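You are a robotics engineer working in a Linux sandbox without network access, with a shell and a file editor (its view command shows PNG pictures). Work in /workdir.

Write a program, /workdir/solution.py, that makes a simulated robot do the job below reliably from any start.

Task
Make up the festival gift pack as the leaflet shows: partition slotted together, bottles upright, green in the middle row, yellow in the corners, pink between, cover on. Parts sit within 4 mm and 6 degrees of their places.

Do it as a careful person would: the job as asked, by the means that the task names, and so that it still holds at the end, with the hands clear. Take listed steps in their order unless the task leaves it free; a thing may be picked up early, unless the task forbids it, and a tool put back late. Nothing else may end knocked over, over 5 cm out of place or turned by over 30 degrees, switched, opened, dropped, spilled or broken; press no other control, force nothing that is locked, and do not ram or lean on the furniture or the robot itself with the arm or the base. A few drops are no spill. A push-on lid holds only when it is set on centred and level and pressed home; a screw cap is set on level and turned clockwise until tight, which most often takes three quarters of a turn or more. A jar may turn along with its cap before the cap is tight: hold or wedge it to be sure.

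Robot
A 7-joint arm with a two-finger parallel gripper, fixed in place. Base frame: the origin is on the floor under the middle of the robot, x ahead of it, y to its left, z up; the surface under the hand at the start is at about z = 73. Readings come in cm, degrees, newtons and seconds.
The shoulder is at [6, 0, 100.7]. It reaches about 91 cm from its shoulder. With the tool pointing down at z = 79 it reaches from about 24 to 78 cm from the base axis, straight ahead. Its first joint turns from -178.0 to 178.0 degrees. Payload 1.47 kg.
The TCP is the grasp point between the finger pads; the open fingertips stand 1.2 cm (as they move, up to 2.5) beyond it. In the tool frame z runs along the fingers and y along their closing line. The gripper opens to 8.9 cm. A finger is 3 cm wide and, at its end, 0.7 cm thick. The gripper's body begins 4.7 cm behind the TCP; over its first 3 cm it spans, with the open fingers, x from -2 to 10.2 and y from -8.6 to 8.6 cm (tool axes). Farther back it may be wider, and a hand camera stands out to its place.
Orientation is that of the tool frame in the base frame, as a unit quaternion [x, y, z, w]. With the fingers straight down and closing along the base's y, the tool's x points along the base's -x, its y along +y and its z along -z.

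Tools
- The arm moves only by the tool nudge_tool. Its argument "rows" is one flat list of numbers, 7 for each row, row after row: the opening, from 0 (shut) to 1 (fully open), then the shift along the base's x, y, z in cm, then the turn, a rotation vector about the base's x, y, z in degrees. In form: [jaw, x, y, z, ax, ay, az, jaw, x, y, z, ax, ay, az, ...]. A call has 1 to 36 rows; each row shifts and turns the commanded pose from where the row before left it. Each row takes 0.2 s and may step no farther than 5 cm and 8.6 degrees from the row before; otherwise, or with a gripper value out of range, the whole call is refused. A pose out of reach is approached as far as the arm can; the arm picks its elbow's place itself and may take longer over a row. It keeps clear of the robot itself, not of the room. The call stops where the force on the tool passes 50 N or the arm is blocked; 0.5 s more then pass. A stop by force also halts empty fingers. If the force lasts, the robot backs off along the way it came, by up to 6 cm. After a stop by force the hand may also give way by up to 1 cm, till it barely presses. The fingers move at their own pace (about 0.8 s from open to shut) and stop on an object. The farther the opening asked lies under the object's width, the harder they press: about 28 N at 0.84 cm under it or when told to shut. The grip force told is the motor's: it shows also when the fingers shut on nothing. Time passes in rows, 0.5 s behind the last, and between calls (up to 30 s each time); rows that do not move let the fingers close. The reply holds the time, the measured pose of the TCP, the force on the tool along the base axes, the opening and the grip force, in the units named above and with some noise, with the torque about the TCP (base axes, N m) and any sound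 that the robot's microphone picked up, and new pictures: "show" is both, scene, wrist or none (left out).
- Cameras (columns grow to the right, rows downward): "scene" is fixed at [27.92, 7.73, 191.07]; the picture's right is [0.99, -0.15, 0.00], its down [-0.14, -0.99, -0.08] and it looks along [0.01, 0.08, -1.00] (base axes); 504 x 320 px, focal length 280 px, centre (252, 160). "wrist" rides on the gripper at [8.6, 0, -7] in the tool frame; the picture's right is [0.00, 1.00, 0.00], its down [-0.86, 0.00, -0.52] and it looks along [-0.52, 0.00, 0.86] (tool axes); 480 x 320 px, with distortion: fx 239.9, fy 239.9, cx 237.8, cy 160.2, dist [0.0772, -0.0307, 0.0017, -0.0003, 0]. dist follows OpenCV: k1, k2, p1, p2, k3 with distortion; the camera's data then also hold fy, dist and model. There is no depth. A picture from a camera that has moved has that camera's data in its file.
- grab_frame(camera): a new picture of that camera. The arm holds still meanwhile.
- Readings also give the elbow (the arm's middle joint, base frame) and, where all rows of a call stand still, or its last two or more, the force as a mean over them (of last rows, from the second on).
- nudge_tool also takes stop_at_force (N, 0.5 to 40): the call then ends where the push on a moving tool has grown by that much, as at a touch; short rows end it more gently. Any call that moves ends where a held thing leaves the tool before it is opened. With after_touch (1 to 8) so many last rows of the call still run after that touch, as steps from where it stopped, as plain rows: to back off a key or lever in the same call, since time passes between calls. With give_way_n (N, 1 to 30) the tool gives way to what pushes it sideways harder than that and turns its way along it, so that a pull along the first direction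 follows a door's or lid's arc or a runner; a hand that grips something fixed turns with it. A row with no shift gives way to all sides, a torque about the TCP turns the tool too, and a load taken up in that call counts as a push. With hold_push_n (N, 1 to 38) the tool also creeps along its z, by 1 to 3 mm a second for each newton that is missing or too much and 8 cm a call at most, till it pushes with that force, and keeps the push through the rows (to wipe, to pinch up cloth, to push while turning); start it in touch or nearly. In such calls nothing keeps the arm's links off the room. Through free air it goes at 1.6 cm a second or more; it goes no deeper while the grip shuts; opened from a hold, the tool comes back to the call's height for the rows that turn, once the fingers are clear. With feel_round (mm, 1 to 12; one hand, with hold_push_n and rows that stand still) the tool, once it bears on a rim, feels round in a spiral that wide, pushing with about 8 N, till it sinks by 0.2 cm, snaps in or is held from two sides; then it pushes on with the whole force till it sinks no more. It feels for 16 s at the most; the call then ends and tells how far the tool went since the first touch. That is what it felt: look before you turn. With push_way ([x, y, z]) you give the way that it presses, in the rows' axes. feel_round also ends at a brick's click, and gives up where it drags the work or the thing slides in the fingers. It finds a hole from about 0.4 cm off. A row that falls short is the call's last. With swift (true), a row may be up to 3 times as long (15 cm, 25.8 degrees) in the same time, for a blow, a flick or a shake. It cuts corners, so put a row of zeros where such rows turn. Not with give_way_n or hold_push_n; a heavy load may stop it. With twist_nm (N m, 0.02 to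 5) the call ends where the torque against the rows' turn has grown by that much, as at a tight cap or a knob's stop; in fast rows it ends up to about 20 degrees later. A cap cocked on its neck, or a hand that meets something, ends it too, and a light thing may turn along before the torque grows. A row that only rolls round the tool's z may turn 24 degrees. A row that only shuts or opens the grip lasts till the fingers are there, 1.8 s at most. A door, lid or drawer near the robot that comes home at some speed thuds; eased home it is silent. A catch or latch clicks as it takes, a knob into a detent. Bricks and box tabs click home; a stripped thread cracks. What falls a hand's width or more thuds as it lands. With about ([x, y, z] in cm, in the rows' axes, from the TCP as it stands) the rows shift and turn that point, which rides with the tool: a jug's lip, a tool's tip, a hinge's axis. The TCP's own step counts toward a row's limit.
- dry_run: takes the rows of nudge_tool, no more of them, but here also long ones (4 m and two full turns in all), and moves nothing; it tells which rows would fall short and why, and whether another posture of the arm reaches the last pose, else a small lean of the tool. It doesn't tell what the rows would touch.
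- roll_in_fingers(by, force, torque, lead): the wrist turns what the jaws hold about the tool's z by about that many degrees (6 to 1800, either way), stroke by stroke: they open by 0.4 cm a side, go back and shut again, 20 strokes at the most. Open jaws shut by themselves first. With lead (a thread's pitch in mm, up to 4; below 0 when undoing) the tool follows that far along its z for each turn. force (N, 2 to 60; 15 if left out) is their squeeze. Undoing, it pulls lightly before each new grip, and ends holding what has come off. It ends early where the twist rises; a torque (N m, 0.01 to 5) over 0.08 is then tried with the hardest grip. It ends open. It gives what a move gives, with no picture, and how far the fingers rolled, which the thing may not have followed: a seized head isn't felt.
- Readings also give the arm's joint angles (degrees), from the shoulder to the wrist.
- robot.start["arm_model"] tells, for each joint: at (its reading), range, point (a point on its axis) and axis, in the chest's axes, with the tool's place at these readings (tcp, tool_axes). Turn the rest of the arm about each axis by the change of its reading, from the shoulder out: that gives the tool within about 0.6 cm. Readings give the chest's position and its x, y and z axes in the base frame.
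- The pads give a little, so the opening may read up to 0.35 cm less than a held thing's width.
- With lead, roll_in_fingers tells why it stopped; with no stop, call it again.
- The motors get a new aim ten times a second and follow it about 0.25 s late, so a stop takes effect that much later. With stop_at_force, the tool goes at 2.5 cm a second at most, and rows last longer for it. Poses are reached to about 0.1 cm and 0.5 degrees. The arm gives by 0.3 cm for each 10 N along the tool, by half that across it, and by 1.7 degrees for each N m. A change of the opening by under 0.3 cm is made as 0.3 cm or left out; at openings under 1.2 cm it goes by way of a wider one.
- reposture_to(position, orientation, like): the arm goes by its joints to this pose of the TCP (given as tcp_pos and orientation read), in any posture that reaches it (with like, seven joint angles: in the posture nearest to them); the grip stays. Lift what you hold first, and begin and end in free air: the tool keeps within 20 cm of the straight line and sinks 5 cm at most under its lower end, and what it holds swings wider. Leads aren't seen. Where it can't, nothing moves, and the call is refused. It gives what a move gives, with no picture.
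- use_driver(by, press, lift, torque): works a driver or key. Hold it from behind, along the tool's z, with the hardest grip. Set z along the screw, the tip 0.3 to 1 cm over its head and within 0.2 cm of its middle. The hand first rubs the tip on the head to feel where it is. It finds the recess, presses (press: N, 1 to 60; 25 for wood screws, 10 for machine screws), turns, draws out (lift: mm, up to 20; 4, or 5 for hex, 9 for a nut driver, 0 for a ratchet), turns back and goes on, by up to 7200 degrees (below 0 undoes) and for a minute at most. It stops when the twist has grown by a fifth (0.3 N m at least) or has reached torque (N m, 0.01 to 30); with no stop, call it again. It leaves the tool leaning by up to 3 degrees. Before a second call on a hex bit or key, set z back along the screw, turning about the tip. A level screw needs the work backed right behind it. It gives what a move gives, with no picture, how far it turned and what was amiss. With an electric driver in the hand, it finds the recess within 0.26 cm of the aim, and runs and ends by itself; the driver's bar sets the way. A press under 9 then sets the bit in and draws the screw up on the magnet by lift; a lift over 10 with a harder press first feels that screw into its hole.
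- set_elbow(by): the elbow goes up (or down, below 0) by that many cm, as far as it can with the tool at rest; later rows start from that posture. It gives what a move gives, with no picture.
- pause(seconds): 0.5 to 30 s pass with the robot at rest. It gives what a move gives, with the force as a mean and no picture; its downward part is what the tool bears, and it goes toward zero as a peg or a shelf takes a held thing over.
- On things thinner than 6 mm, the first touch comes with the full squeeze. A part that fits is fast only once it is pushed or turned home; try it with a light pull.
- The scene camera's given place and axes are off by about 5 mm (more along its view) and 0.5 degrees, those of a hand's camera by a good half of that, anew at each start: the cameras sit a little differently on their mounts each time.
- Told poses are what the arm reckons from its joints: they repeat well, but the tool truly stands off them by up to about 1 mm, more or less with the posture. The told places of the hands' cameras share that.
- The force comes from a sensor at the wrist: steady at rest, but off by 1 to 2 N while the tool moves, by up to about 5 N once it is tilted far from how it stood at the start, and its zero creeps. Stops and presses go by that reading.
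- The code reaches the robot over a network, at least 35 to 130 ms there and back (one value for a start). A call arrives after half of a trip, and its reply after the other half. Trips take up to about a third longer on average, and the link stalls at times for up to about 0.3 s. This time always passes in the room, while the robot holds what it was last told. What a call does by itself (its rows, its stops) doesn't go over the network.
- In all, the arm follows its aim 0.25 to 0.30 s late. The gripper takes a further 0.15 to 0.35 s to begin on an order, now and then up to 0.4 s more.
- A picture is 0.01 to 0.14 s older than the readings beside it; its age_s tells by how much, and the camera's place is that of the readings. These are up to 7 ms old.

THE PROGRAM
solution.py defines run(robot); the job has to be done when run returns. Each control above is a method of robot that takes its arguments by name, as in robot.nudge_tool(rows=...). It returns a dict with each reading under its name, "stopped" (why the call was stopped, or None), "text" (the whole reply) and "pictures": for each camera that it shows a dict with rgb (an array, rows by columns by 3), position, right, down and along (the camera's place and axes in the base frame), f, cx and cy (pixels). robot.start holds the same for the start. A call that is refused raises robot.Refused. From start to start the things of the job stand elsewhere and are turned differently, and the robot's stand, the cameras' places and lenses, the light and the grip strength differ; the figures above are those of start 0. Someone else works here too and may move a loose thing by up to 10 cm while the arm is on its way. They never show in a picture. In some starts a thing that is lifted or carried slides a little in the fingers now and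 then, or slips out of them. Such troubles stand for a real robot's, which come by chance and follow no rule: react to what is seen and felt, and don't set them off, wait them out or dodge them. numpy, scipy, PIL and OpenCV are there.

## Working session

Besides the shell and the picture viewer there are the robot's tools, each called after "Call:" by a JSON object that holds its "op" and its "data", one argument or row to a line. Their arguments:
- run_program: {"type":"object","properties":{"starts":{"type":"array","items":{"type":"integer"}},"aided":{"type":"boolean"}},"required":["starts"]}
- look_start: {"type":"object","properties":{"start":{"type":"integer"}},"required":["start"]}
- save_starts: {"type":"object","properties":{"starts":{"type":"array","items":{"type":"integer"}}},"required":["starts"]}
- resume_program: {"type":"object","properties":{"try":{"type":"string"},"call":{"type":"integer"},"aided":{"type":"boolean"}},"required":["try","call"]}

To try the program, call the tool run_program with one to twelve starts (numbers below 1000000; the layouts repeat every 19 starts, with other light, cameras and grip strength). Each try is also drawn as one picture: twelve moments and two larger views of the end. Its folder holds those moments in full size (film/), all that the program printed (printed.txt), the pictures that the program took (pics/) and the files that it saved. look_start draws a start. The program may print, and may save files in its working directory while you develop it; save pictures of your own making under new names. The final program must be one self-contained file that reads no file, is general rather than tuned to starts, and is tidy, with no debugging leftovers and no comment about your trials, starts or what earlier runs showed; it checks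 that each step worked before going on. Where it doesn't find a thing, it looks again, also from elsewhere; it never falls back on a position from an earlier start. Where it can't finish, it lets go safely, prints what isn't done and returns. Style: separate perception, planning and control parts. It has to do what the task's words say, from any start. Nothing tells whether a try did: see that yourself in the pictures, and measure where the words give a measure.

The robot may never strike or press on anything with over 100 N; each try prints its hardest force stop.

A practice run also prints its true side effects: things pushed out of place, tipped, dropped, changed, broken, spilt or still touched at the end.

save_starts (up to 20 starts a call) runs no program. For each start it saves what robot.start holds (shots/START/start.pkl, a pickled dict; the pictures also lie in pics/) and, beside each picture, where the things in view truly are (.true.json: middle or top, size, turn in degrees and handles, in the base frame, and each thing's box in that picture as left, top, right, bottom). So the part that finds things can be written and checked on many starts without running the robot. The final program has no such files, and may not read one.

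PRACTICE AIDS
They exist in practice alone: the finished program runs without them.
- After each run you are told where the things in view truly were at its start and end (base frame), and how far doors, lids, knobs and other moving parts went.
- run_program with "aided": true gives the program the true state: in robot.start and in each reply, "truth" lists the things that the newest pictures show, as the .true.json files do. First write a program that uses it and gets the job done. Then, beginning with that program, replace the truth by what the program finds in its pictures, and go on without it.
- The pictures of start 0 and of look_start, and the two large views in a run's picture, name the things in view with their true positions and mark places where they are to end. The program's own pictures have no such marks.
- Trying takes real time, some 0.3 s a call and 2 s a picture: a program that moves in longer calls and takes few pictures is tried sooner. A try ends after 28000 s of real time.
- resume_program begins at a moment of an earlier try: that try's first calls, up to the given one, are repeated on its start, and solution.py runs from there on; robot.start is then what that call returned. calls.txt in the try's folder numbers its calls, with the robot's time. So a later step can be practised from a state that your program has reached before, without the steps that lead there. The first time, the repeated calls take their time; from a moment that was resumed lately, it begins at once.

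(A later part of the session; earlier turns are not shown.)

```bash
cd /workdir && cat src/c_plan.py
```

```text
# =============================================================================
# Planning: where the parts go
# =============================================================================
CARRY_HEIGHT = 15.0             # of a carried part's underside, over the table


@dataclass
class Handling:
    """What the hand has to know of a kind of part."""
    height: float
    width: float                # between the shut fingers
    opening: float              # to take it and to let it go, clear of its neighbours
    lift: float                 # how far it has to rise straight up from where it waits
    entry: float                # how far over its seat it can first touch the pack
    slide: float                # how far it may have slid down in the fingers unseen


STRIP = Handling(STRIP_HEIGHT, STRIP_THICKNESS, opening=0.95, lift=7.5, entry=6.0, slide=1.5)
BOTTLE = Handling(BOTTLE_HEIGHT, 2.9, opening=3.8, lift=14.2, entry=6.0, slide=1.5)
COVER = Handling(COVER_HEIGHT, 3.55, opening=6.0, lift=5.0, entry=8.2, slide=0.35)


@dataclass(eq=False)
class Place:
    """Where a part ends up, in the base's frame."""
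    kind: str                   # 'long' or 'short' for a strip, a bottle's colour, or 'cover'
    pose: np.ndarray

    @property
    def handling(self):
        return STRIP if self.kind in STRIP_TOPS else BOTTLE if self.kind in COLOURS else COVER

    @property
    def name(self):
        return self.kind + (' strip' if self.handling is STRIP else ' bottle' if self.handling is BOTTLE else '')

    @property
    def drop(self):
        """From the carrying height down to the seat."""
        return CARRY_HEIGHT + self.handling.height - BASE_HEIGHT - self.pose[2, 3]


def leaflet():
    """The places in the order in which they are filled."""
    def strips(kind, spots, yaw):
        return [Place(kind, frame((x * PITCH, y * PITCH, STRIP_HEIGHT - BASE_DEPTH), yaw)) for x, y in spots]

    def bottles(colour, columns, rows):
        return [Place(colour, frame((x * PITCH, y * PITCH, BOTTLE_HEIGHT - BASE_DEPTH))) for y in rows for x in columns]

    return (strips('long', [(0, 0.5), (0, -0.5)], 0)
            + strips('short', [(0, 0), (1, 0), (-1, 0)], 90)
            + bottles('green', (-0.5, 0.5, -1.5, 1.5), (0,))
            + bottles('pink', (-0.5, 0.5), (1, -1))
            + bottles('yellow', (-1.5, 1.5), (1, -1))
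            + [Place('cover', frame((0, 0, COVER_HEIGHT - LEDGE_DEPTH)))])


# =============================================================================
# Planning: poses and paths of the hand
# =============================================================================
TRAVEL_HEIGHT = 25.0            # of the empty hand, over the table
UPRIGHT_CAMERA = 29.0           # the lean at which the camera looks straight down


def hand(position, heading, lean=0.0):
    """A pose of the tool with the fingers down.

    The camera looks along the heading; a lean swings the fingertips toward the camera's side.
    """
    turn = Rotation.from_euler('ZY', [heading, lean], degrees=True) * Rotation.from_quat([0, 1, 0, 0])
    return frame(position, turn=turn)


def at_least(pose, z):
    return raised(pose, max(0.0, z - pose[2, 3]))


def eased(count):
    """Shares of a way, in at least count steps, that begin and end slowly."""
    t = np.linspace(0, 1, max(1, math.ceil(count)) + 1)[1:]
    return t * t * (3 - 2 * t)


def between(start, goal, shares):
    turn = (rotation_of(goal) * rotation_of(start).inv()).as_rotvec()
    return [frame(start[:3, 3] + share * (goal[:3, 3] - start[:3, 3]),
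                  turn=Rotation.from_rotvec(share * turn) * rotation_of(start)) for share in shares]


def separation(start, goal):
    """The distance and the angle between two poses."""
    return (np.linalg.norm(goal[:3, 3] - start[:3, 3]),
            math.degrees((rotation_of(goal) * rotation_of(start).inv()).magnitude()))


def straight(start, goal, pace):
    """An eased straight path; pace is the mean length of a step."""
    length, turn = separation(start, goal)
    return between(start, goal, eased(max(length / pace, turn / 5.0)))


def steady(start, goal, pace):
    """A straight path in even steps."""
    length, turn = separation(start, goal)
    count = max(1, math.ceil(max(length / pace, turn / 8.5)))
    return between(start, goal, np.arange(1, count + 1) / count)


@dataclass
class Grip:
    """How the hand takes a part from above."""
    heading: float
    lean: float
    depth: float                # of the middle of the fingertips, under the part's top
    aside: tuple = (0, 0, 0)    # how far the open fingers keep off the part's middle

    def pose(self, part):
        return hand(part[:3, 3] - [0, 0, self.depth], self.heading, self.lean) @ frame((0, 0, -FINGERTIP))


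class Planner:
    """Chooses poses and paths that suit the arm."""

    def __init__(self, start, camera):
        model = start['arm_model']
        chest = np.array(start['chest position'], float)
        self.camera = camera
        self.angles = np.array(model['at'], float)
        self.axes = np.array(model['axis'], float)
        self.points = np.array(model['point'], float) + chest
        self.tool = frame(np.array(model['tcp']) + chest, turn=Rotation.from_matrix(np.transpose(model['tool_axes'])))
        self.shoulder, elbow, wrist = self.points[[1, 3, 5]]
        self.arm_length = np.linalg.norm(elbow - self.shoulder) + np.linalg.norm(wrist - elbow)
        x, y, z = transform(inverse(self.tool), wrist)
        self.wrist_back, self.wrist_side = -z, math.hypot(x, y)

    # ---- the arm's reach -----------------------------------------------------
    def bearing(self, position):
        return math.degrees(math.atan2(position[1] - self.shoulder[1], position[0] - self.shoulder[0]))

    def radius(self, position):
        return math.hypot(*(position[:2] - self.shoulder[:2]))

    def around(self, bearing, radius, z):
        return np.array([*self.shoulder[:2], z]) + radius * unit(bearing)

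    def homeward(self, position):
        """The heading at which the camera looks back at the robot and the last joint is centred."""
        return self.bearing(position) + 180

    def twist(self, pose):
        return wrap(yaw_of(pose) - self.homeward(pose[:3, 3]))

    def spare_reach(self, pose):
        """How far the arm is from being stretched out."""
        flange = transform(pose, (0, 0, -self.wrist_back)) - self.shoulder
        along = flange @ pose[:3, 2]
        across = math.sqrt(flange @ flange - along ** 2)
        return self.arm_length - math.hypot(along, across - self.wrist_side)

    def strain(self, poses):
        """How badly a set of poses suits the arm; 0 is best."""
        return max(10 * max(0.0, 4.0 - self.spare_reach(p)) + 0.03 * abs(self.twist(p))
                   + max(0.0, abs(self.twist(p)) - 120) for p in poses)

    def within_reach(self, pose):
        """The pose, drawn toward the robot as far as the arm needs."""
        while self.spare_reach(pose) < 1.5 and self.radius(pose[:3, 3]) > 35:
            pose = shifted(pose, -unit(self.bearing(pose[:3, 3])))
        return pose

    def forward(self, angles):
        pose = self.tool
        for point, axis, change in list(zip(self.points, self.axes, angles - self.angles))[::-1]:
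            pose = frame(point, turn=Rotation.from_rotvec(axis * change, degrees=True)) @ frame(-point) @ pose
        return pose

    def posture(self, pose):
        """Joint angles for a pose, with the elbow up."""
        def errors(angles):
            miss = inverse(pose) @ self.forward(angles)
            return np.r_[miss[:3, 3], 20 * rotation_of(miss).as_rotvec(), 0.05 * angles[2]]
        guess = [self.bearing(pose[:3, 3]), 10, 0, 100, 0, 70, -self.twist(pose)]
        return least_squares(errors, guess, ftol=1e-3, max_nfev=15).x

    def swing(self, start, goal, pace):
        """An eased path round the robot's axis that keeps the last joint within its range."""
        def parts(pose):
            position = pose[:3, 3]
            lean = (rotation_of(pose) * rotation_of(hand((0, 0, 0), yaw_of(pose))).inv()).as_rotvec(degrees=True)
            lean = Rotation.from_euler('z', -yaw_of(pose), degrees=True).apply(lean)
            return np.r_[self.bearing(position), self.radius(position), position[2], self.twist(pose), lean]

        def pose_at(values):
            position = self.around(*values[:3])
            lean = frame(turn=Rotation.from_rotvec(values[4:], degrees=True))
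            return frame(position, self.homeward(position) + values[3]) @ lean @ hand((0, 0, 0), 0)

        first, change = parts(start), parts(goal) - parts(start)
        length = np.linalg.norm([math.radians(change[0]) * max(first[1], first[1] + change[1]), *change[1:3]])
        turn = np.linalg.norm([change[0] + change[3], *change[4:]])
        return [pose_at(first + change * share) for share in eased(max(length / pace, turn / 5.0))]

    # ---- where to look from --------------------------------------------------
    def station(self, point, distance, heading=None, lean=UPRIGHT_CAMERA):
        """The tool's pose that puts a point in the middle of the picture, as nearly as the arm can."""
        pose = hand((0, 0, 0), self.homeward(point) if heading is None else heading, lean)
        return self.within_reach(shifted(pose, point - transform(pose @ self.camera.mount, (0, 0, distance))))

    def stations_round(self, point, distance, heading=None):
        """Stations for a search: straight over a point, then farther off and on all sides."""
        turned = frame(point, self.bearing(point))
        return [self.station(transform(turned, (outward, aside, 0)), distance + farther, heading)
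                for outward, aside, farther in ((0, 0, 0), (0, 7, 2), (0, -7, 2), (-9, 0, 8),
                                                (0, 15, 12), (9, 0, 12), (0, -15, 12))]

    def stations_over_base(self, over, base):
        """Stations from which the base shows past a part that is carried at the pose over."""
        eye = (over @ self.camera.mount)[:3, 3]
        heading = frame(yaw=yaw_of(over))
        shift = base[:3, 3] - transform(heading, (11 * (1 - tilt_of(over) / 35), 0, 0)) - eye
        shift[2] = max(0.0, base[2, 3] + 28 - eye[2])
        return [over] + [self.within_reach(shifted(over, shift + transform(heading, offset)))
                         for offset in ((0, 0, 0), (-6, 0, 8), (-3, 9, 8), (-3, -9, 8))]

    # ---- how to take a part and put it down ----------------------------------
    def way_round(self, place, base, held):
        """The turn about the upright with which a held part goes into its place most easily, and the strain."""
        over = raised(base @ place.pose, place.drop)
        turns = [self.homeward(over[:3, 3]) - yaw_of(over @ inverse(held))] if place.handling is BOTTLE else [0, 180]
        return min((self.strain([over @ frame(yaw=turn) @ inverse(held)]), turn) for turn in turns)[::-1]

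    def easiest(self, grips, part, place, base):
        def cost(grip):
            pose = grip.pose(part)
            return (0.15 * abs(grip.lean) + self.strain([pose, raised(pose, place.handling.lift)])
                    + self.way_round(place, base, inverse(pose) @ part)[1])
        return min(grips, key=cost)

    def strip_grip(self, part, place, base, cover):
        """Next to the cover's wall, the fingers go less deep and keep to the far side."""
        beside = transform(inverse(cover), part[:3, 3])[1]
        depth, aside = (1.15, 0.15) if abs(beside) - COVER_HALF[1] < 3.2 else (1.7, 0.0)
        return self.easiest([Grip(yaw_of(part) + turn, lean, depth, cover[:3, 1] * math.copysign(aside, beside))
                             for turn in (0, 180) for lean in range(-24, 25, 8)], part, place, base)

    def bottle_grip(self, part, place, base):
        return self.easiest([Grip(self.homeward(part[:3, 3]), lean, 1.9) for lean in range(0, 31, 6)], part, place, base)

    def cover_grip(self, part, place, base):
        """The fingers meet two of the knob's ten lobes and stay just off the top."""
        return self.easiest([Grip(yaw_of(part) + turn, lean, -0.45 - FINGER_HALF_WIDTH * math.sin(math.radians(lean)))
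                             for turn in range(0, 360, 36) for lean in range(0, 37, 6)], part, place, base)

    def way_out(self, grip, part, place, base):
        """The corners of the way from a grip up to the carrying height; the wide cover also comes in, past the leaflet."""
        start = grip.pose(part)
        lifted = raised(shifted(start, grip.aside), place.handling.lift)
        clear = self.within_reach(at_least(lifted, start[2, 3] + (base @ place.pose)[2, 3] + place.drop - part[2, 3]))
        position = clear[:3, 3]
        inward = max(0.0, self.radius(position) - self.radius(base[:3, 3]) - 4) if place.handling is COVER else 0.0
        return [start, lifted, clear, shifted(clear, -inward * unit(self.bearing(position)))]
```

```bash
cd /workdir && sed -n 1,290p src/d_ctl.py
```

```text
# =============================================================================
# Control: the arm
# =============================================================================
class Mishap(Exception):
    """A step went wrong in a way that another attempt may mend."""


class GiveUp(Exception):
    """The job can't be carried on."""


@dataclass
class Load:
    """The part in the fingers."""
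    handling: Handling
    held: np.ndarray            # its pose in the tool's frame
    way: list                   # the tool's poses by which it came from where it waited


class Arm:
    """Moves the tool along paths and keeps the latest readings."""

    def __init__(self, robot, camera, planner):
        self.robot, self.camera, self.planner = robot, camera, planner
        self.reply = robot.start
        self.aim = self.pose    # the pose that the arm was last told to hold
        self.opening = self.gap
        self.load = None

    @property
    def pose(self):
        return tool_pose(self.reply)

    @property
    def gap(self):
        return self.reply['finger_gap']

    @property
    def force(self):
        return np.array(self.reply.get('mean force', self.reply['wrist_force']), float)

    def follow(self, path, opening=None, rest=0, look=False, **options):
        """Runs through a path's poses, then stands for rest rows. Tells whether it touched nothing."""
        if opening is not None:
            self.opening = opening
        path = list(path) + [path[-1]] * rest
        while path:
            rows = self.next_rows(path)
            if look and not path:
                options['show'] = 'wrist'
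            self.reply = self.robot.nudge_tool(rows=rows, **options)
            self.take_stock(settled=rest >= 2 and not path)
            if self.reply['stopped']:
                if 'stop_at_force' in options:
                    return False
                raise Mishap(f"the arm was stopped: {self.reply['stopped']}")
        return True

    def next_rows(self, path):
        """Takes as much off the front of a path as one call can run, and moves the aim there."""
        rows = []
        while path and len(rows) < 36:
            steps = steady(self.aim, path[0], 4.9)
            turn = (rotation_of(steps[0]) * rotation_of(self.aim).inv()).as_rotvec(degrees=True)
            rows.append([min(1.0, self.opening / FULL_GAP), *(steps[0][:3, 3] - self.aim[:3, 3]), *turn])
            self.aim = steps[0]
            if len(steps) == 1:
                path.pop(0)
        return [float(value) for row in rows for value in row]

    def take_stock(self, settled):
        """Brings the aim into line with the readings, and notices if the load is gone."""
        length, turn = separation(self.aim, self.pose)
        if turn > (0.6 if settled else 2.0):
            self.aim = self.pose
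        elif self.reply['stopped'] or length > (0.13 if settled else 0.8):
            note('resync', length) if not self.reply['stopped'] else None
            self.aim = frame(self.pose[:3, 3], turn=rotation_of(self.aim))
        if self.load and self.gap < self.load.handling.width / 2:
            self.load = None
            raise Mishap('the part slipped out of the fingers')
        if length > 1.5 and not self.reply['stopped']:
            raise Mishap('the arm fell short of its aim')

    def glide(self, goal, pace=2.5, **options):
        self.follow(straight(self.aim, goal, pace), **options)

    def swing(self, goal, pace=2.8, **options):
        self.follow(self.planner.swing(self.aim, goal, pace), **options)

    def rise(self, z):
        """Goes up to a height: straight at first, then as the arm's reach allows."""
        if self.aim[2, 3] < z - 0.5:
            free = raised(self.aim, min(6.0, z - self.aim[2, 3]))
            self.follow(straight(self.aim, free, 1.5) + straight(free, self.planner.within_reach(at_least(free, z)), 2.5))

    def travel(self, goal):
        """Takes the empty hand through free air, and brings the elbow back up."""
        try:
            self.reply = self.robot.reposture_to(position=goal[:3, 3].tolist(),
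                                                 orientation=rotation_of(goal).as_quat().tolist(),
                                                 like=self.planner.posture(goal).tolist())
        except self.robot.Refused:
            self.swing(goal)
        else:
            self.aim = goal
            self.take_stock(settled=False)

    def view_from(self, pose, opening=None):
        self.swing(pose, 2.2 if self.load else 2.8, opening=opening, rest=2, look=True)
        return self.view()

    def view(self):
        """What the wrist camera showed at the end of the last move."""
        return View(self.camera, self.reply)

    def touches(self, goal, force, pace=0.4):
        """Creeps toward a goal. Tells whether it met something on the way."""
        return not self.follow(steady(self.aim, goal, pace), stop_at_force=force)

    def creep(self, goal):
        """Creeps to a goal, trying once more after a touch. Tells whether it got there, or very nearly."""
        return any(not self.touches(goal, 5.0) or separation(self.pose, goal)[0] < 0.7 for _ in range(2))

    def lower_into(self, seat, slide):
        """Lowers the load till it stands, at most slide over the seat, and presses it home. Tells whether it could."""
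        tare, below = self.force, raised(seat, -0.5)
        for _ in range(8):
            top = at_least(below, self.aim[2, 3])
            near = raised(below, min(top[2, 3] - below[2, 3], 0.9))
            if self.follow([top] + steady(top, near, 0.35) + steady(near, below, 0.15), stop_at_force=3.5):
                return False
            note('down', self.pose[:3, 3] - seat[:3, 3])
            if self.pose[2, 3] - seat[2, 3] < slide:
                return self.press(raised(below, -0.2), tare)
            if not self.ease_past(tare):
                return False
            below[:2, 3] = self.aim[:2, 3]
        return False

    def press(self, goal, tare):
        """Presses the load down lightly, and eases off again. Tells whether it was borne."""
        if self.touches(goal, 7.0, 0.15):
            return True
        borne = self.force[2] - tare[2] > 3.0
        self.follow([raised(self.aim, self.pose[2, 3] - self.aim[2, 3])])
        return borne

    def ease_past(self, tare):
        """Presses lightly on what the load has caught on and yields sideways. Tells whether it came free."""
        step = np.array([0, 0, -0.12])
        for _ in range(7):
            self.follow([shifted(self.aim, step)], rest=3)
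            push = self.force - tare
            note('  press', self.pose[:3, 3], push, self.reply['torque'])
            if step[2] < 0 and push[2] < 0.7 and np.linalg.norm(push[:2]) < 1.0:
                return True
            step = np.r_[np.clip(0.06 * push[:2], -0.1, 0.1), -0.12 if push[2] < 2.8 else 0.0 if push[2] < 4.0 else 0.08]
        return False

    def let_go(self):
        opening, self.load = self.load.handling.opening, None
        try:
            self.follow([self.aim], opening, rest=3)
        except Mishap:          # a stop halts the fingers too
            self.follow([self.aim], opening, rest=3)


# =============================================================================
# Control: looking for things
# =============================================================================
class Lookout:
    """Takes the camera about and keeps track of where things are."""

    def __init__(self, arm, places):
        self.arm, self.camera, self.planner = arm, arm.camera, arm.planner
        self.cells = [place for place in places if place.handling is BOTTLE]
        self.table = TABLE_Z
        self.base = self.rack = self.cover = self.crate = None
        self.waiting = []       # (colour, pose) of the bottles that aren't packed yet
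        self.packed = {}        # for each cell that holds its bottle, the bottle's pose in the base's frame

    def point(self, position, height):
        return np.array([*position[:2], self.table + height])

    def visit(self, stations, opening=None):
        """Takes the empty hand over the top of everything to each station, and yields the views."""
        self.arm.rise(self.table + TRAVEL_HEIGHT)
        self.arm.travel(self.planner.within_reach(at_least(stations[0], self.table + TRAVEL_HEIGHT)))
        for station in stations:
            yield self.arm.view_from(station, opening)

    def survey(self):
        """Looks along the table till it has seen the base, the cover, the strips and the bottles."""
        self.arm.rise(self.table + 39)
        views, caps, racks = [], [], []
        for bearing in (40, 0, 80, -40, 20, 60, 120, -20, 100):
            station = self.planner.station(self.planner.around(bearing, 56, self.table), 54)
            view, = self.visit([station], FULL_GAP)
            views.append(view)
            self.camera.balance([seen.raw for seen in views])
            if self.base is None and (found := find_base(view, self.table + BASE_HEIGHT)):
                self.base = found.pose
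            if self.cover is None and (found := find_cover(view, self.table + BOARD + COVER_HEIGHT)):
                self.cover = found.pose
            if found := find_rack(view, self.table + BOARD + STRIP_HEIGHT):
                racks.append(found)
            caps += [f.pose[:3, 3] for _, f in find_caps([view], *view.footprint(self.table + BOARD + BOTTLE_HEIGHT))]
            if len(views) >= 3 and self.base is not None and self.cover is not None and racks and len(caps) >= 10:
                self.rack, self.crate = max(racks, key=lambda rack: rack[0])[1], np.median(caps, 0)
                return
        raise GiveUp('not all of the parts could be found')

    def calibrate(self):
        """Learns the camera's true seat and the table's height from the empty base."""
        for _ in range(3):
            centre, stations = self.base[:3, 3], []
            for twist, lean, distance, aside in ((0, 0, 33, 0), (80, 0, 33, 7), (80, 29, 29, -7), (0, 29, 27, 0),
                                                 (-80, 29, 29, 7), (-80, 0, 33, -7), (0, 15, 34, 9)):
                heading = self.planner.homeward(centre) + twist
                stations.append(self.planner.station(centre + aside * unit(heading + 90), distance, heading, lean))
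            found = calibrate(self.camera, list(self.visit(stations)), self.base)
            note('calibrated', self.camera.correction, found)
            if found.holds(0.85):
                self.base, self.table = found.pose, found.pose[2, 3] - BASE_HEIGHT
                return
            self.camera.correction = np.zeros(6)
            self.seek_base()
        raise GiveUp('the base could not be measured')

    # ---- the base ------------------------------------------------------------
    def fit_base(self, views, guess):
        """The base's fit near a guess, allowing for all that is known to hide it."""
        load = self.arm.load
        through_cover = load is not None and load.handling is COVER
        for view in views:
            view.bottles = [pose for _, pose in self.waiting]
            if through_cover:
                view.cover = view.tool @ load.held
            elif load and load.handling is BOTTLE:
                view.bottles.append(view.tool @ load.held)
        caps = self.packed.values()
        shape = CapShape([cap[:3, 3] for cap in caps]) if through_cover else BaseShape(caps)
        found = fit(views, shape, guess, (0.5, 0.5, 0, 0, 0, 2))
        note('base', found)
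        return found

    def update_base(self, views):
        """Measures the base where it was, or wherever else the last view shows it. Tells whether it could."""
        def sure(candidate):
            return candidate.holds(0.5, 30) and candidate.doubt[:2].max() < 0.04

        found = self.fit_base(views, self.base)
        if not sure(found) and (elsewhere := find_base(views[-1], self.base[2, 3], yaw_of(self.base), self.packed.values())):
            found = self.fit_base(views[-1:], raised(elsewhere.pose, self.base[2, 3] - elsewhere.pose[2, 3]))
        if sure(found):
            self.base = found.pose
        return sure(found)

    def seek_base(self):
        stations = self.planner.stations_round(self.base[:3, 3], 34)
        if not any(self.update_base([view]) for view in self.visit(stations, FULL_GAP)):
            raise GiveUp('the base could not be found again')

    def in_base(self, pose):
        return (np.abs(transform(inverse(self.base), pose[:3, 3])[:2]) < LIP_HALF).all()

    # ---- the parts that wait -------------------------------------------------
    def seek_strip(self, kind):
        """The pose of the strip of a kind that is to be taken next."""
        centre = self.point(self.rack[:3, 3], BOARD + STRIP_HEIGHT)
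        heading = yaw_of(nearest_way_round(self.rack, self.planner.homeward(centre)))
        for k, view in enumerate(self.visit(self.planner.stations_round(centre, 24, heading), FULL_GAP)):
            half, turn = (6, 6) if k == 0 else (14, 30)
            strips = [pose for found, pose in find_strips(view, frame(centre, heading), (half, half), turn)
                      if found == kind and not self.in_base(pose)]
            note('strips', strips)
            for pose in sorted(strips, key=lambda pose: -apart(pose, self.cover)):
                close = self.arm.view_from(self.planner.station(pose[:3, 3], 21, yaw_of(pose)))
                found = fit([close], StripShape(kind), pose, (0.5, 0.5, 0, 0, 0, 2), (0.3, 0.15))
                note('strip', found)
                if found.holds(0.4):
                    return found.pose
        raise GiveUp(f'no {kind} strip could be found')

    def count_bottles(self):
        """Lists the bottles that aren't packed, looking from more sides while some are missing."""
        centre = self.point(self.crate, BOARD + BOTTLE_HEIGHT)
        stations = self.planner.stations_round(centre - 6 * unit(self.planner.bearing(centre)), 37)
        views, self.waiting = [], []
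```

```bash
cd /workdir && sed -n 290,560p src/d_ctl.py; cat src/z_dev.py src/y_drop.py src/x_exp.py; cat L.py ed.py
```

```text
        views, self.waiting = [], []
        for view in self.visit(stations, FULL_GAP):
            views.append(view)
            if len(views) < 3:
                continue
            for colour, found in find_caps(views[-3:], frame(centre), (32, 32)):
                known = [pose for _, pose in self.waiting] + [self.base @ pose for pose in self.packed.values()]
                if all(apart(found.pose, pose) > 2.5 for pose in known):
                    self.waiting.append((colour, found.pose))
            note('bottles', [(c, p[:3, 3]) for c, p in self.waiting])
            if len(self.waiting) + len(self.packed) >= BOTTLE_COUNT:
                break

    def next_bottle(self, colour):
        """Strikes the bottle of a colour that is nearest to the base off the list, and returns its pose."""
        if all(other != colour for other, _ in self.waiting):
            self.count_bottles()
        choices = [k for k, (other, _) in enumerate(self.waiting) if other == colour]
        if not choices:
            raise GiveUp(f'no upright {colour} bottle could be found')
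        return self.waiting.pop(min(choices, key=lambda k: apart(self.waiting[k][1], self.base)))[1]

    def seek_cover(self):
        """The cover's pose, whether it still waits or lies on the pack."""
        heights = (BOARD + COVER_HEIGHT, BASE_HEIGHT - LEDGE_DEPTH + COVER_HEIGHT)
        stations = [self.planner.stations_round(self.point(pose[:3, 3], height), 26)
                    for pose, height in zip((self.cover, self.base), heights)]
        for view in self.visit([station for pair in zip(*stations) for station in pair], FULL_GAP):
            for height in heights:
                if found := find_cover(view, self.table + height):
                    note('cover', found)
                    self.cover = found.pose
                    return self.cover
        raise GiveUp('the cover could not be found again')

    # ---- the parts that were put in ------------------------------------------
    def inspect(self, place):
        """Looks at a place from two sides, and if need be from two more. Tells whether its part sits in it."""
        for distance, aside, turn in ((24, 5, 90), (28, 7, 45)):
            seat = self.base @ place.pose
            centre = seat[:3, 3] - 4 * unit(self.planner.bearing(seat[:3, 3]))
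            stations = [self.planner.station(centre + side * aside * unit(yaw_of(seat) + turn), distance) for side in (1, -1)]
            views = list(self.visit(stations, FULL_GAP))
            if place.handling is not COVER and not self.update_base(views):
                self.seek_base()
            elif place in self.review_cells(views) if place.handling is BOTTLE else self.shows(views, place):
                return True
        return False

    def review_cells(self, views):
        """Measures the bottles that the views show in cells of their colour, and returns those cells."""
        caps = find_caps(views, self.base @ frame((0, 0, BOTTLE_HEIGHT - BASE_DEPTH)), np.add(LIP_HALF, 1))
        seen = {cell: inverse(self.base) @ found.pose for colour, found in caps for cell in self.cells
                if colour == cell.kind and separation(self.base @ cell.pose, found.pose)[0] < 0.8}
        note('cells', len(seen), len(self.packed), [(self.cells.index(c), (p - c.pose)[:3, 3]) for c, p in seen.items()])
        self.packed.update(seen)
        return seen

    def off_centre(self):
        """The cells whose bottles stand too far from their middles."""
        return [cell for cell, pose in self.packed.items() if apart(pose, cell.pose) > 0.25]

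    def shows(self, views, place):
        """Whether the views show a strip or the cover in its place."""
        seat = self.base @ place.pose
        if place.handling is STRIP:
            found = fit(views, StripShape(place.kind), seat, (0, 0.3, 0.3, 0, 0, 1), (0.3, 0.15))
        else:
            found = fit(views, CoverShape, seat, (0.3, 0.3, 0.5, 2, 2, 2))
        length, turn = separation(seat, found.pose)
        note('inspect', place.kind, found.support, (inverse(seat) @ found.pose)[:3, 3], turn)
        return found.holds() and length < 0.4 and turn < 2.0


# =============================================================================
# Control: the job
# =============================================================================
class Job:
    """Fills the leaflet's places one by one."""

    def __init__(self, robot):
        camera = Camera(robot.start)
        self.planner = Planner(robot.start, camera)
        self.arm = Arm(robot, camera, self.planner)
        self.to_do = leaflet()
        self.lookout = Lookout(self.arm, self.to_do)

    def run(self):
        self.lookout.survey()
        self.lookout.calibrate()
        while self.to_do:
            if self.to_do[0] not in self.lookout.packed:
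                self.fill(self.to_do[0])
                self.tidy()
            self.to_do.pop(0)

    def fill(self, place):
        pick = self.pick_strip if place.handling is STRIP else self.pick_bottle if place.handling is BOTTLE else self.pick_cover
        for _ in range(6):
            with self.attempt(place):
                pick(place)
                self.put(place)
            if self.lookout.inspect(place):
                return
            self.lookout.waiting = []
        raise GiveUp(f'the {place.name} could not be put in its place')

    def tidy(self):
        """Centres the bottles that have shifted in their cells."""
        for _ in range(2):
            for cell in self.lookout.off_centre():
                with self.attempt(cell):
                    self.centre_bottle(cell)
                self.lookout.inspect(cell)

    @contextlib.contextmanager
    def attempt(self, place):
        try:
            yield
        except Mishap as mishap:
            print(f'{place.name}: {mishap}')
            note('MISHAP', mishap)
            self.withdraw()

    # ---- picking -------------------------------------------------------------
    def pick_strip(self, place):
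        part = self.lookout.seek_strip(place.kind)
        grip = self.planner.strip_grip(part, place, self.lookout.base, self.lookout.cover)
        hover = raised(shifted(grip.pose(part), grip.aside), 5.6 if any(grip.aside) else 3.2)
        view = self.arm.view_from(hover, STRIP.opening)
        found = fit([view], StripShape(place.kind), part, (0, 0.3, 0, 0, 0, 0), (0.3, 0.15))
        note('strip hover', grip.lean, found)
        if not found.holds(0.5):
            raise Mishap('the strip is no longer where it was')
        self.take(found.pose, grip, place)

    def pick_bottle(self, place):
        self.take(*self.approach_bottle(self.lookout.next_bottle(place.kind), place), place)

    def approach_bottle(self, part, place):
        """Brings the open fingers over a bottle's cap. Returns its exact pose and the grip for it."""
        grip = self.planner.bottle_grip(part, place, self.lookout.base)
        stations = [shifted(grip.pose(part), 5 * unit(grip.heading) + [0, 0, 11]), raised(grip.pose(part), 3.9)]
        views = list(self.lookout.visit(stations, BOTTLE.opening))
        found = fit_cap(views, part)
        note('cap', grip.lean, found)
        if not found.holds() or place.kind not in [colour_at(view, found.pose) for view in views]:
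            raise Mishap('the bottle is no longer where it was')
        return found.pose, grip

    def pick_cover(self, place):
        part = self.lookout.seek_cover()
        grip = self.planner.cover_grip(part, place, self.lookout.base)
        view = self.arm.view_from(raised(grip.pose(part), 4.5), COVER.opening)
        found = fit([view], CoverShape, part, (0.3, 0.3, 0.3, 0, 0, 1))
        note('cover hover', grip.lean, found)
        if not found.holds():
            raise Mishap('the cover is no longer where it was')
        self.take(found.pose, grip, place)

    def take(self, part, grip, place):
        """Grasps a part and lifts it to the carrying height."""
        way = self.planner.way_out(grip, part, place, self.lookout.base)
        self.grasp(part, grip, place.handling, way)
        self.arm.follow([pose for start, end, pace in zip(way, way[1:], (1.2, 2.0, 2.0)) for pose in straight(start, end, pace)])

    def grasp(self, part, grip, handling, way):
        """Shuts the fingers on a part from just above it."""
        arm = self.arm
        if not arm.creep(shifted(way[0], grip.aside)):
            raise Mishap('the fingers met something on their way down')
        arm.follow(between(arm.aim, way[0], (0.3, 0.7, 1)), 0.0, rest=3)
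        note('gripped', arm.gap, (inverse(arm.pose) @ part)[:3, 3])
        if not 0.5 * handling.width < arm.gap < 1.1 * handling.width + 0.2:
            arm.follow([arm.aim], handling.opening, rest=3)
            raise Mishap('the fingers did not get hold of the part')
        held = inverse(arm.pose) @ part
        held[1, 3] = 0.0        # the fingers centre what they hold
        arm.load = Load(handling, held, way)

    # ---- placing -------------------------------------------------------------
    def put(self, place):
        """Sets the load into its place; where it jams, the base is measured anew and the aim varied."""
        arm, lookout = self.arm, self.lookout
        turn, _ = self.planner.way_round(place, lookout.base, arm.load.held)

        def seat(x=0.0, y=0.0):
            return lookout.base @ place.pose @ frame((x, y, 0), turn) @ inverse(arm.load.held)

        for offset in ((0, 0), (0, 0), (0.13, 0), (-0.13, 0), (0, 0.15), (0, -0.15)):
            stations = self.planner.stations_over_base(raised(seat(), place.drop), lookout.base)
            if not any(lookout.update_base([self.look_past_load(station)]) for station in stations):
                raise Mishap('the base is no longer where it was')
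            over = raised(seat(*offset), place.drop)
            arm.swing(over, 2.0, rest=2)
            if arm.touches(raised(seat(*offset), place.handling.entry + 1.6), 5.0, 0.5):
                raise Mishap('something is in the way over the pack')
            if arm.lower_into(seat(*offset), place.handling.slide):
                note('home', True, (arm.pose - seat())[:3, 3])
                arm.let_go()
                return
            note('AGAIN')
            arm.rise(over[2, 3])
        raise Mishap('the part does not go into its place')

    def centre_bottle(self, cell):
        """Lifts a packed bottle a little and sets it down in the middle of its cell."""
        arm = self.arm
        part, grip = self.approach_bottle(self.lookout.base @ self.lookout.packed[cell], cell)
        start = grip.pose(part)
        self.grasp(part, grip, BOTTLE, [start] + [raised(start, 0.8)] * 3)
        seat = shifted(start, (self.lookout.base @ cell.pose)[:3, 3] - transform(arm.pose, arm.load.held[:3, 3]))
        note('CENTRE', (seat - start)[:3, 3])
        arm.follow(straight(arm.aim, raised(start, 0.8), 0.4) + straight(raised(start, 0.8), raised(seat, 0.8), 0.2))
        if not arm.lower_into(seat, BOTTLE.slide):
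            raise Mishap('the bottle does not settle in its cell')
        arm.let_go()

    def look_past_load(self, station):
        """The view from a station. If the cover is held, the view also tells how it now sits in the fingers."""
        view, load = self.arm.view_from(station), self.arm.load
        if load.handling is COVER:
            found = fit([view], CoverShape, view.tool @ load.held, (0.3, 0.3, 1, 1, 1, 3))
            note('in hand', found.support, (inverse(view.tool @ load.held) @ found.pose)[:3, 3], separation(view.tool @ load.held, found.pose)[1])
            if found.holds():
                load.held = inverse(view.tool) @ found.pose
        return view

    # ---- when something went wrong -------------------------------------------
    def withdraw(self):
        """Puts back what the hand holds, if anything, and takes the hand up into free air."""
        arm = self.arm
        try:
            if arm.load:
                start, lifted, clear, inner = arm.load.way
                arm.rise(inner[2, 3])
                arm.swing(inner, 2.0)
                arm.follow(straight(inner, clear, 2.0) + straight(clear, lifted, 2.0))
                arm.touches(raised(start, -0.3), 4.0)
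        except Mishap as mishap:
            print(f'While putting a part back: {mishap}')
            if arm.load:
                arm.touches(raised(arm.aim, self.lookout.table + 3 - arm.aim[2, 3]), 4.0)
        if arm.load:
            arm.let_go()
        arm.rise(self.lookout.table + TRAVEL_HEIGHT)


def run(robot):
    job = Job(robot)
    try:
        job.run()
    except (GiveUp, Mishap, robot.Refused) as trouble:
        print(f'Stopped: {trouble}.')
        print('Not put in place:', ', '.join(place.name for place in job.to_do))
        with contextlib.suppress(Mishap, robot.Refused):
            job.withdraw()
    else:
        print('The gift pack is made up.')


# ---- development wrapper ----
import pickle, traceback
np.set_printoptions(suppress=True, linewidth=220, precision=2)
_LOG = []; _CALLS = []
def _fmt(w):
    if isinstance(w, Fit):
        return f"[{w.pose[:3,3]} yaw {yaw_of(w.pose):.1f} tilt {tilt_of(w.pose):.1f} sup {w.support:.2f} n {w.matches} sd {np.round(w.doubt,3)}]"
    if isinstance(w, np.ndarray) and w.shape == (4, 4):
        return f"<{w[:3,3]} yaw {yaw_of(w):.1f} tilt {tilt_of(w):.1f}>"
    if isinstance(w, (float, np.floating)): return f"{w:.2f}"
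    if isinstance(w, (list, tuple)): return '(' + ' '.join(_fmt(x) for x in w) + ')'
    return str(w)
def note(*words):
    _LOG.append(f"#{len(_CALLS)} " + ' '.join(_fmt(w) for w in words))
class _Spy:
    def __init__(s, robot): s._r = robot; s.start = robot.start; s.Refused = robot.Refused
    def __getattr__(s, name):
        f = getattr(s._r, name)
        def g(**k):
            try: r = f(**k)
            except s.Refused as e:
                _LOG.append(f"   REFUSED {name} {e}"); raise
            _CALLS.append((name, k, r))
            extra = [l for l in r['text'].split('\n') if l.split(':')[0] not in ('time_s','tcp_pos','orientation','wrist_force','torque','finger_gap','gripper_force','joint angles','elbow','chest position','chest axes','mean force',"joints allow a turn about the tool's z of")]
            extra=[e for e in extra if 'changed by as much' not in e and 'stops so far' not in e]
            if extra or r['stopped'] and 'changed by as much' not in r['stopped']: _LOG.append(f"   #{len(_CALLS)} t={r['time_s']} {r['tcp_pos']} gap {r['finger_gap']} stop={(r['stopped'] or '')[:60]} {[e[:150] for e in extra if not e.startswith('stopped in row')]}")
            return r
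        return g
_run = run
def run(robot):
    try: _run(_Spy(robot))
    except Exception: 
        _LOG.append(traceback.format_exc()); print(traceback.format_exc()[-600:])
    open('log.txt', 'w').write('\n'.join(_LOG) + '\n')
    pickle.dump(robot.start, open('start.pkl', 'wb'))
    for k in range(0, len(_CALLS), 100): pickle.dump(_CALLS[k:k + 100], open(f'calls{k // 100:02d}.pkl', 'wb'))


# ---- development: drops parts on purpose, by opening the fingers ----
import random
DROP = dict(strip=1.0, bottle=0.6, cover=1.0, early=0.4, skip=True)
class _Dropper:
    def __init__(s, robot):
        s._r = robot; s.start = robot.start; s.Refused = robot.Refused; s.left = None; s.job = None; s.done = set()
        s.rnd = random.Random(int(abs(sum(robot.start['tcp_pos'])) * 100) + SEED); s.load = None
    def __getattr__(s, name): return getattr(s._r, name)
    def nudge_tool(s, rows, **k):
        load = s.job.arm.load
        if load is not s.load:
            s.load = load; s.left = None
            key = len(s.job.to_do)
            if load and key not in s.done:
                s.done.add(key)
                kind = 'strip' if load.handling is STRIP else 'bottle' if load.handling is BOTTLE else 'cover'
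                if s.rnd.random() < DROP[kind]:
                    s.left = s.rnd.choice([2, 2, 3, 3, 4]) if s.rnd.random() < DROP['early'] * (kind == 'strip') else s.rnd.randrange(4, 40)
        R = np.array(rows).reshape(-1, 7)
        if s.left is None or not load: return s._r.nudge_tool(rows=rows, **k)
        if s.left >= len(R):
            s.left -= len(R); return s._r.nudge_tool(rows=rows, **k)
        R = R[:s.left + 3].copy(); R[s.left:, 0] = (load.handling.width + 0.45) / FULL_GAP
        R = np.vstack([R, [R[-1, 0], 0, 0, 0, 0, 0, 0]]); n = s.left; s.left = None
        s._r.nudge_tool(rows=R.ravel().tolist())
        r = dict(s._r.nudge_tool(rows=[0.0] * 7)); r['stopped'] = 'dropped on purpose'
        note('DROPPED', n, r['tcp_pos'])
        return r
_Job = Job
class Job(_Job):
    def __init__(s, robot):
        d = _Dropper(robot); super().__init__(d); d.job = s
    def run(s):
        DROP.update(strip=1.0, early=0.75)
        L = s.lookout
        L.survey(); L.calibrate()
        while s.to_do[0].handling is STRIP:
            place = s.to_do[0]
            try:
                s.pick_strip(place); s.put(place)
            except GiveUp as e: note('SKIP', e)
            except Mishap as e:
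                note('MISHAP', e); at = s.arm.pose[:3, 3]; s.withdraw()
                if 'slipped' in str(e):
                    c = L.point(at, 3)
                    views = list(L.visit([s.planner.station(c + d * unit(s.planner.bearing(c) + a), 30) for d, a in ((3, 180), (9, 110), (9, -110), (8, 0))], FULL_GAP))
                    note('FALLEN', place.kind, [(t['name'][:5], t['centre'], t['yaw'], t['tilt']) for t in s.arm.reply['truth'] if t['tilt'] > 2 and 'eaflet' not in t['name']])
            s.to_do.pop(0)
import pickle,re,numpy as np,cv2
import per as P
from per import *
from dbg import overlay
from sheet import sheet
np.set_printoptions(suppress=True,linewidth=200,precision=2)
import glob
def load(d): return pickle.load(open(d+'/start.pkl','rb')),[c for f in sorted(glob.glob(d+'/calls[0-9]*.pkl')) for c in pickle.load(open(f,'rb'))]
class Run:
    def __init__(s,name):
        s.d='/workdir/runs/'+name; s.start,s.calls=load(s.d); s.log=open(s.d+'/log.txt').read().split('\n')
        s.cam=Camera(s.start); s.pics=[k+1 for k,c in enumerate(s.calls) if 'wrist' in c[2].get('pictures',{})]
        s.cam.balance([s.view(k).raw for k in s.pics[:3]])
        for l in s.log:
            if 'calibrated' in l: s.cam.correction=np.array(re.search(r'\[(.*?)\]',l).group(1).split(),float)
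    def r(s,k): return s.calls[k-1][2]
    def view(s,k): return View(s.cam,s.r(k))
    def at(s,word): return [int(l.split()[0][1:]) for l in s.log if l.startswith('#') and (l.split(' ',1)[1]+' ').startswith(word+' ')]
    def truth(s,k,name=''): return [t for t in s.r(k).get('truth',[]) if name in t['name']]
def sub(path, old, new):
    s=open(path).read(); assert s.count(old)==1,(old,s.count(old)); open(path,'w').write(s.replace(old,new))
def span(path, a, b, new):
    s=open(path).read(); assert s.count(a)==1,(a,s.count(a)); i=s.index(a); j=s.index(b,i); open(path,'w').write(s[:i]+new+s[j:])
A='src/a_head.py'; B='src/b_see.py'; C='src/c_plan.py'; D='src/d_ctl.py'
```

```bash
cd /workdir && cat proto.py; cat t41.py t42.py show.py dbg.py sheet.py; ls runs; python t41.py 020 2>&1 | tail -40
```

```text
from L import *
import itertools,time
STRIP_SLOTS={'long':[(x,1) for x in (-PITCH,0,PITCH)],'short':[(x,-1) for x in (-PITCH/2,PITCH/2)]}
STRIP_HALF={'long':10.3,'short':7.65}
def rays(view,uv):
    c=view.camera
    K=np.array([[c.focal[0],0,c.centre[0]],[0,c.focal[1],c.centre[1]],[0,0,1]])
    xy=cv2.undistortPoints(uv.reshape(-1,1,2).astype(float),K,c.distortion).reshape(uv.shape)
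    return np.concatenate([xy,np.ones_like(xy[...,:1])],-1)@view.eye[:3,:3].T
def tanness(rgb):
    r,g,b=np.moveaxis(rgb+0.01,-1,0)
    return np.clip(1.6-np.hypot((g/r-0.87)/0.035,(b/r-0.67)/0.08),0,1)
def segments(view):
    im=cv2.GaussianBlur(view.rgb,(0,0),0.8)
    near=cv2.dilate((tanness(cv2.blur(im,(3,3)))>.5).astype(np.uint8),np.ones((5,5),np.uint8))*view.clear_pixels()
    out=[]
    for ch in (0,2):
        g=np.clip(255+110*np.log(im[...,ch]+0.03),0,255).astype(np.uint8)
        e=cv2.createLineSegmentDetector().detect(g)[0].reshape(-1,2,2)
        mid=e.mean(1).astype(int)
        out.append(e[(np.linalg.norm(e[:,0]-e[:,1],axis=1)>16)&(near[mid[:,1].clip(0,319),mid[:,0].clip(0,479)]>0)])
    return np.vstack(out)
def edge_map(view):
    im=np.log(cv2.GaussianBlur(view.rgb,(0,0),0.9)+0.03)
    return np.stack([cv2.Sobel(im,-1,1,0),cv2.Sobel(im,-1,0,1)],-1)/8     # H W 3 2
def lookup(view,image,points):
    uv=np.rint(view.project(points)).astype(int)
    return image[uv[...,1].clip(0,image.shape[0]-1),uv[...,0].clip(0,image.shape[1]-1)]
def lines3d(views,table):
    segs=[rays(v,segments(v)) for v in views]; out=[]
    for i,j in itertools.permutations(range(len(views)),2):
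        a,b=segs[i],segs[j]; ea,eb=views[i].eye[:3,3],views[j].eye[:3,3]
        n=np.cross(b[:,0],b[:,1]); n/=np.linalg.norm(n,axis=1,keepdims=True)
        t=(n@(eb-ea))[None,:,None]/np.einsum('iek,jk->ije',a,n)
        P=ea+t[...,None]*a[:,None]
        mid=P.mean(2)-eb
        ok=((P[...,2]>table-.5)&(P[...,2]<table+13)).all(2)
        ok&=(np.einsum('ijk,jk->ij',np.cross(b[None,:,0],mid),n)>0)&(np.einsum('ijk,jk->ij',np.cross(mid,b[None,:,1]),n)>0)
        out.append(P[ok])
    P=np.vstack(out); d=P[:,1]-P[:,0]; l=np.linalg.norm(d,axis=1)
    return P[(l<21.5)&(np.abs(d[:,2])<.6*l)],[len(s) for s in segs]
if __name__=='__main__':
    R=Run('020_start0'); views=[R.view(k) for k in range(86,90)]
    t=time.time(); P,n=lines3d(views,73.05); print(len(P),n,time.time()-t)
    ims=[]
    for n,k in (('020_start0',86),('020_start0',41),('020_start1',27),('020_start8',42),('020_start5',27),('020_start2',44)):
        v=Run(n).view(k); im=np.ascontiguousarray(np.clip(v.rgb*320,0,255).astype(np.uint8))
        for a,b in segments(v): cv2.line(im,tuple(a.astype(int)),tuple(b.astype(int)),(0,0,255),1)
        ims.append(im)
    sheet(ims,'v/a.png',3,1.25)
from L import *
import os,sys
S=[]
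for d in sorted(glob.glob(f'runs/{sys.argv[1]}_*')):
    R=Run(os.path.basename(d)); last=None
    for l in R.log:
        if 'DROPPED' in l: last=l
        if 'MISHAP' in l and 'slipped' not in l or 'SKIP' in l: print('      ',l[:80])
        if 'FALLEN' in l:
            k=int(l.split()[0][1:]); print(d[5:],last.split()[2] if last else None,l[:230]); last=None
from L import *
import sys
ims=[]
for a in sys.argv[1:]:
    n,ks=a.split(':'); R=Run(n)
    for k in map(int,ks.split(',')):
        im=np.ascontiguousarray(np.clip(R.view(k).rgb*320,0,255).astype(np.uint8)); cv2.putText(im,n[4:]+' '+str(k),(4,20),0,.6,(255,0,0),2); ims.append(im)
sheet(ims,'v/a.png',4,1.0)
import sys
from L import *
R=Run(sys.argv[1]); ks=[]
for a in sys.argv[2].split(','):
    if '-' in a: x,y=map(int,a.split('-')); ks+=[k for k in R.pics if x<=k<=y]
    else: ks.append(int(a))
ims=[]
for k in ks:
    im=np.ascontiguousarray(np.clip(R.view(k).rgb*320,0,255).astype(np.uint8)); cv2.putText(im,str(k),(4,20),0,.7,(255,0,0),2); ims.append(im)
sheet(ims,'v/a.png',int(sys.argv[3]) if len(sys.argv)>3 else 4,float(sys.argv[4]) if len(sys.argv)>4 else .8)
import cv2,numpy as np
def overlay(P,view,shape,pose,reach=.15,zoom=4,size=None,gain=300):
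    t=P.trace(view,shape,pose,reach); e=shape.edges(P.transform(P.inverse(pose),view.eye[:3,3]))
    uv=view.project(P.transform(pose,e.points)); im=np.clip(view.rgb*gain*(0.75+.25*view.clear_pixels()[...,None]),0,255).astype(np.uint8)
    im=cv2.resize(im,None,fx=zoom,fy=zoom,interpolation=cv2.INTER_CUBIC)
    for u in (uv+.5)*zoom: cv2.circle(im,(int(u[0]),int(u[1])),1,(0,0,255),-1)
    er=t.errors(pose) if len(t.pixels) else []
    for u,r in zip((t.pixels+.5)*zoom,er): cv2.circle(im,(int(u[0]),int(u[1])),1,(0,255,255) if abs(r)<.9 else (255,0,0),-1)
    if size:
        c=((view.project(pose[:3,3])+.5)*zoom).astype(int); im=np.pad(im,((size,size),(size,size),(0,0)))[c[1]+size//2:c[1]+size//2+size,c[0]+size//2:c[0]+size//2+size]
    return im
import pickle,sys,cv2,numpy as np
def sheet(ims,out,cols=3,s=1.0):
    ims=[cv2.resize(i,None,fx=s,fy=s,interpolation=cv2.INTER_AREA if s<1 else cv2.INTER_CUBIC) for i in ims]
    h=max(i.shape[0] for i in ims); w=max(i.shape[1] for i in ims); rows=(len(ims)+cols-1)//cols
    M=np.zeros((rows*h,cols*w,3),np.uint8)
    for k,i in enumerate(ims): M[k//cols*h:k//cols*h+i.shape[0],k%cols*w:k%cols*w+i.shape[1]]=np.clip(i,0,255)[...,::-1] if i.ndim==3 else np.clip(i,0,255)[...,None]
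    cv2.imwrite(out,M)
if __name__=='__main__':
    S=pickle.load(open(sys.argv[1],'rb'))
    sheet([r['pictures']['wrist']['rgb'] for n,r in S],sys.argv[2])
002_start1
003_start0
004_start0
005_start0
006_start1
006_start11
006_start14
006_start16
006_start2
006_start3
006_start8
006_start9
007_start0
007_start1
008_start0
008_start1
009_start0
010_start0
010_start1
011_start0
012_start0
013_start0
013_start2
013_start3
013_start4
013_start5
013_start6
014_start0
014_start3
014_start5
015_start1
015_start10
015_start12
015_start2
015_start5
015_start7
016_start11
016_start13
016_start14
016_start15
016_start16
016_start17
016_start18
016_start2
016_start4
016_start6
016_start8
016_start9
017_start0
017_start11
017_start14
017_start2
017_start6
017_start8
018_start20
018_start21
018_start22
018_start23
018_start24
018_start25
019_start21
019_start23
019_start26
019_start27
019_start28
019_start29
019_start30
019_start31
019_start32
019_start33
019_start34
019_start35
020_start0
020_start1
020_start2
020_start3
020_start4
020_start5
020_start7
020_start8
020_start0 2 #29 FALLEN long ()
020_start0 3 #44 FALLEN long ((long  (9.20 56.00 78.00) -38.00 29) (long  (9.80 57.00 76.80) -38.00 4))
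020_start0 7 #59 FALLEN short ((long  (9.20 56.00 78.00) -38.00 29) (long  (9.80 57.00 76.80) -38.00 4))
020_start0 4 #74 FALLEN short ((long  (9.20 56.00 78.00) -38.00 29) (long  (9.80 56.90 76.80) -38.00 4))
020_start0 3 #89 FALLEN short ((long  (9.20 56.00 78.00) -38.00 29) (long  (9.80 56.90 76.80) -38.00 4) (short (1.60 46.60 73.60) -38.00 98))
020_start1 12 #30 FALLEN long ((long  (27.90 52.80 77.80) -110.00 110))
020_start1 2 #45 FALLEN long ((long  (27.90 52.80 77.80) -110.00 110))
020_start1 3 #60 FALLEN short ((long  (27.90 52.80 77.80) -110.00 110))
020_start1 2 #75 FALLEN short ((long  (27.90 52.80 77.80) -110.00 110))
020_start1 3 #90 FALLEN short ((long  (27.90 52.80 77.80) -110.00 110))
020_start2 19 #32 FALLEN long ((long  (48.10 12.70 76.00) 168.00 11))
020_start2 4 #47 FALLEN long ((long  (48.10 12.70 76.00) 168.00 11) (long  (43.50 31.90 78.40) -89.00 19))
020_start2 3 #62 FALLEN short ((long  (48.10 12.70 76.00) 168.00 11) (long  (42.50 31.90 76.80) -89.00 4))
020_start2 20 #78 FALLEN short ((long  (48.10 12.70 76.00) 168.00 11) (long  (42.40 31.90 76.80) -89.00 4) (short (45.50 -6.70 79.40) -176.00 22))
020_start2 2 #93 FALLEN short ((long  (48.10 12.70 76.00) 168.00 11) (long  (42.40 31.90 76.80) -89.00 4) (short (45.50 -6.70 79.40) -176.00 22))
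020_start3 2 #29 FALLEN long ()
020_start3 5 #47 FALLEN long ()
020_start3 26 #63 FALLEN short ()
020_start3 25 #79 FALLEN short ((short (34.70 46.50 80.60) -163.00 7))
020_start3 9 #95 FALLEN short ((long  (8.10 71.90 76.80) -38.00 3) (short (34.70 46.50 80.60) -163.00 7) (short (17.80 62.80 79.00) -90.00 90))
020_start4 2 #29 FALLEN long ()
020_start4 4 #44 FALLEN long ()
020_start4 2 #59 FALLEN short ()
020_start4 10 #75 FALLEN short ((short (30.30 44.30 79.90) -55.00 27))
020_start4 4 #90 FALLEN short ((short (30.30 44.30 79.90) -55.00 27))
020_start5 10 #30 FALLEN long ((long  (30.30 55.00 73.70) -140.00 83))
020_start5 10 #46 FALLEN long ((long  (30.40 54.90 73.60) -140.00 83) (long  (34.80 54.60 73.60) -144.00 95))
020_start5 2 #61 FALLEN short ((long  (30.40 54.90 73.60) -140.00 83) (long  (34.80 54.60 73.60) -144.00 95) (short (9.00 55.50 76.80) -44.00 3))
020_start5 3 #76 FALLEN short ((long  (30.40 54.80 73.60) -139.00 83) (long  (34.80 54.50 73.60) -144.00 95))
020_start5 3 #91 FALLEN short ((long  (30.40 54.80 73.60) -139.00 83) (long  (34.80 54.50 73.60) -144.00 95))
020_start7 4 #32 FALLEN long ()
020_start7 4 #47 FALLEN long ()
020_start7 19 #63 FALLEN short ((short (33.90 45.40 73.10) -139.00 90))
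020_start7 2 #78 FALLEN short ((short (33.90 45.40 73.10) -139.00 90) (short (12.40 56.80 76.80) -63.00 3))
       #85 MISHAP the fingers met something on their way down
020_start8 2 #29 FALLEN long ()
020_start8 9 #45 FALLEN long ((long  (54.70 31.10 73.90) -175.00 97))
020_start8 3 #60 FALLEN short ((long  (54.70 31.10 73.90) -175.00 97) (short (42.20 47.30 78.00) -102.00 28) (short (43.30 47.20 76.80) -102.00 4))
       #68 MISHAP the fingers met something on their way down
020_start8 2 #83 FALLEN short ((long  (54.90 31.10 73.90) -175.00 97) (short (41.20 47.40 76.80) -102.00 4) (short (43.50 47.10 76.80) -102.00 4))
```

```bash
cd /workdir && python t42.py 020_start0:41,42,43,44 020_start8:57,58,59,60 020_start5:27,28,29,30 020_start7:60,61,62,63
```

```text
(no output)
```

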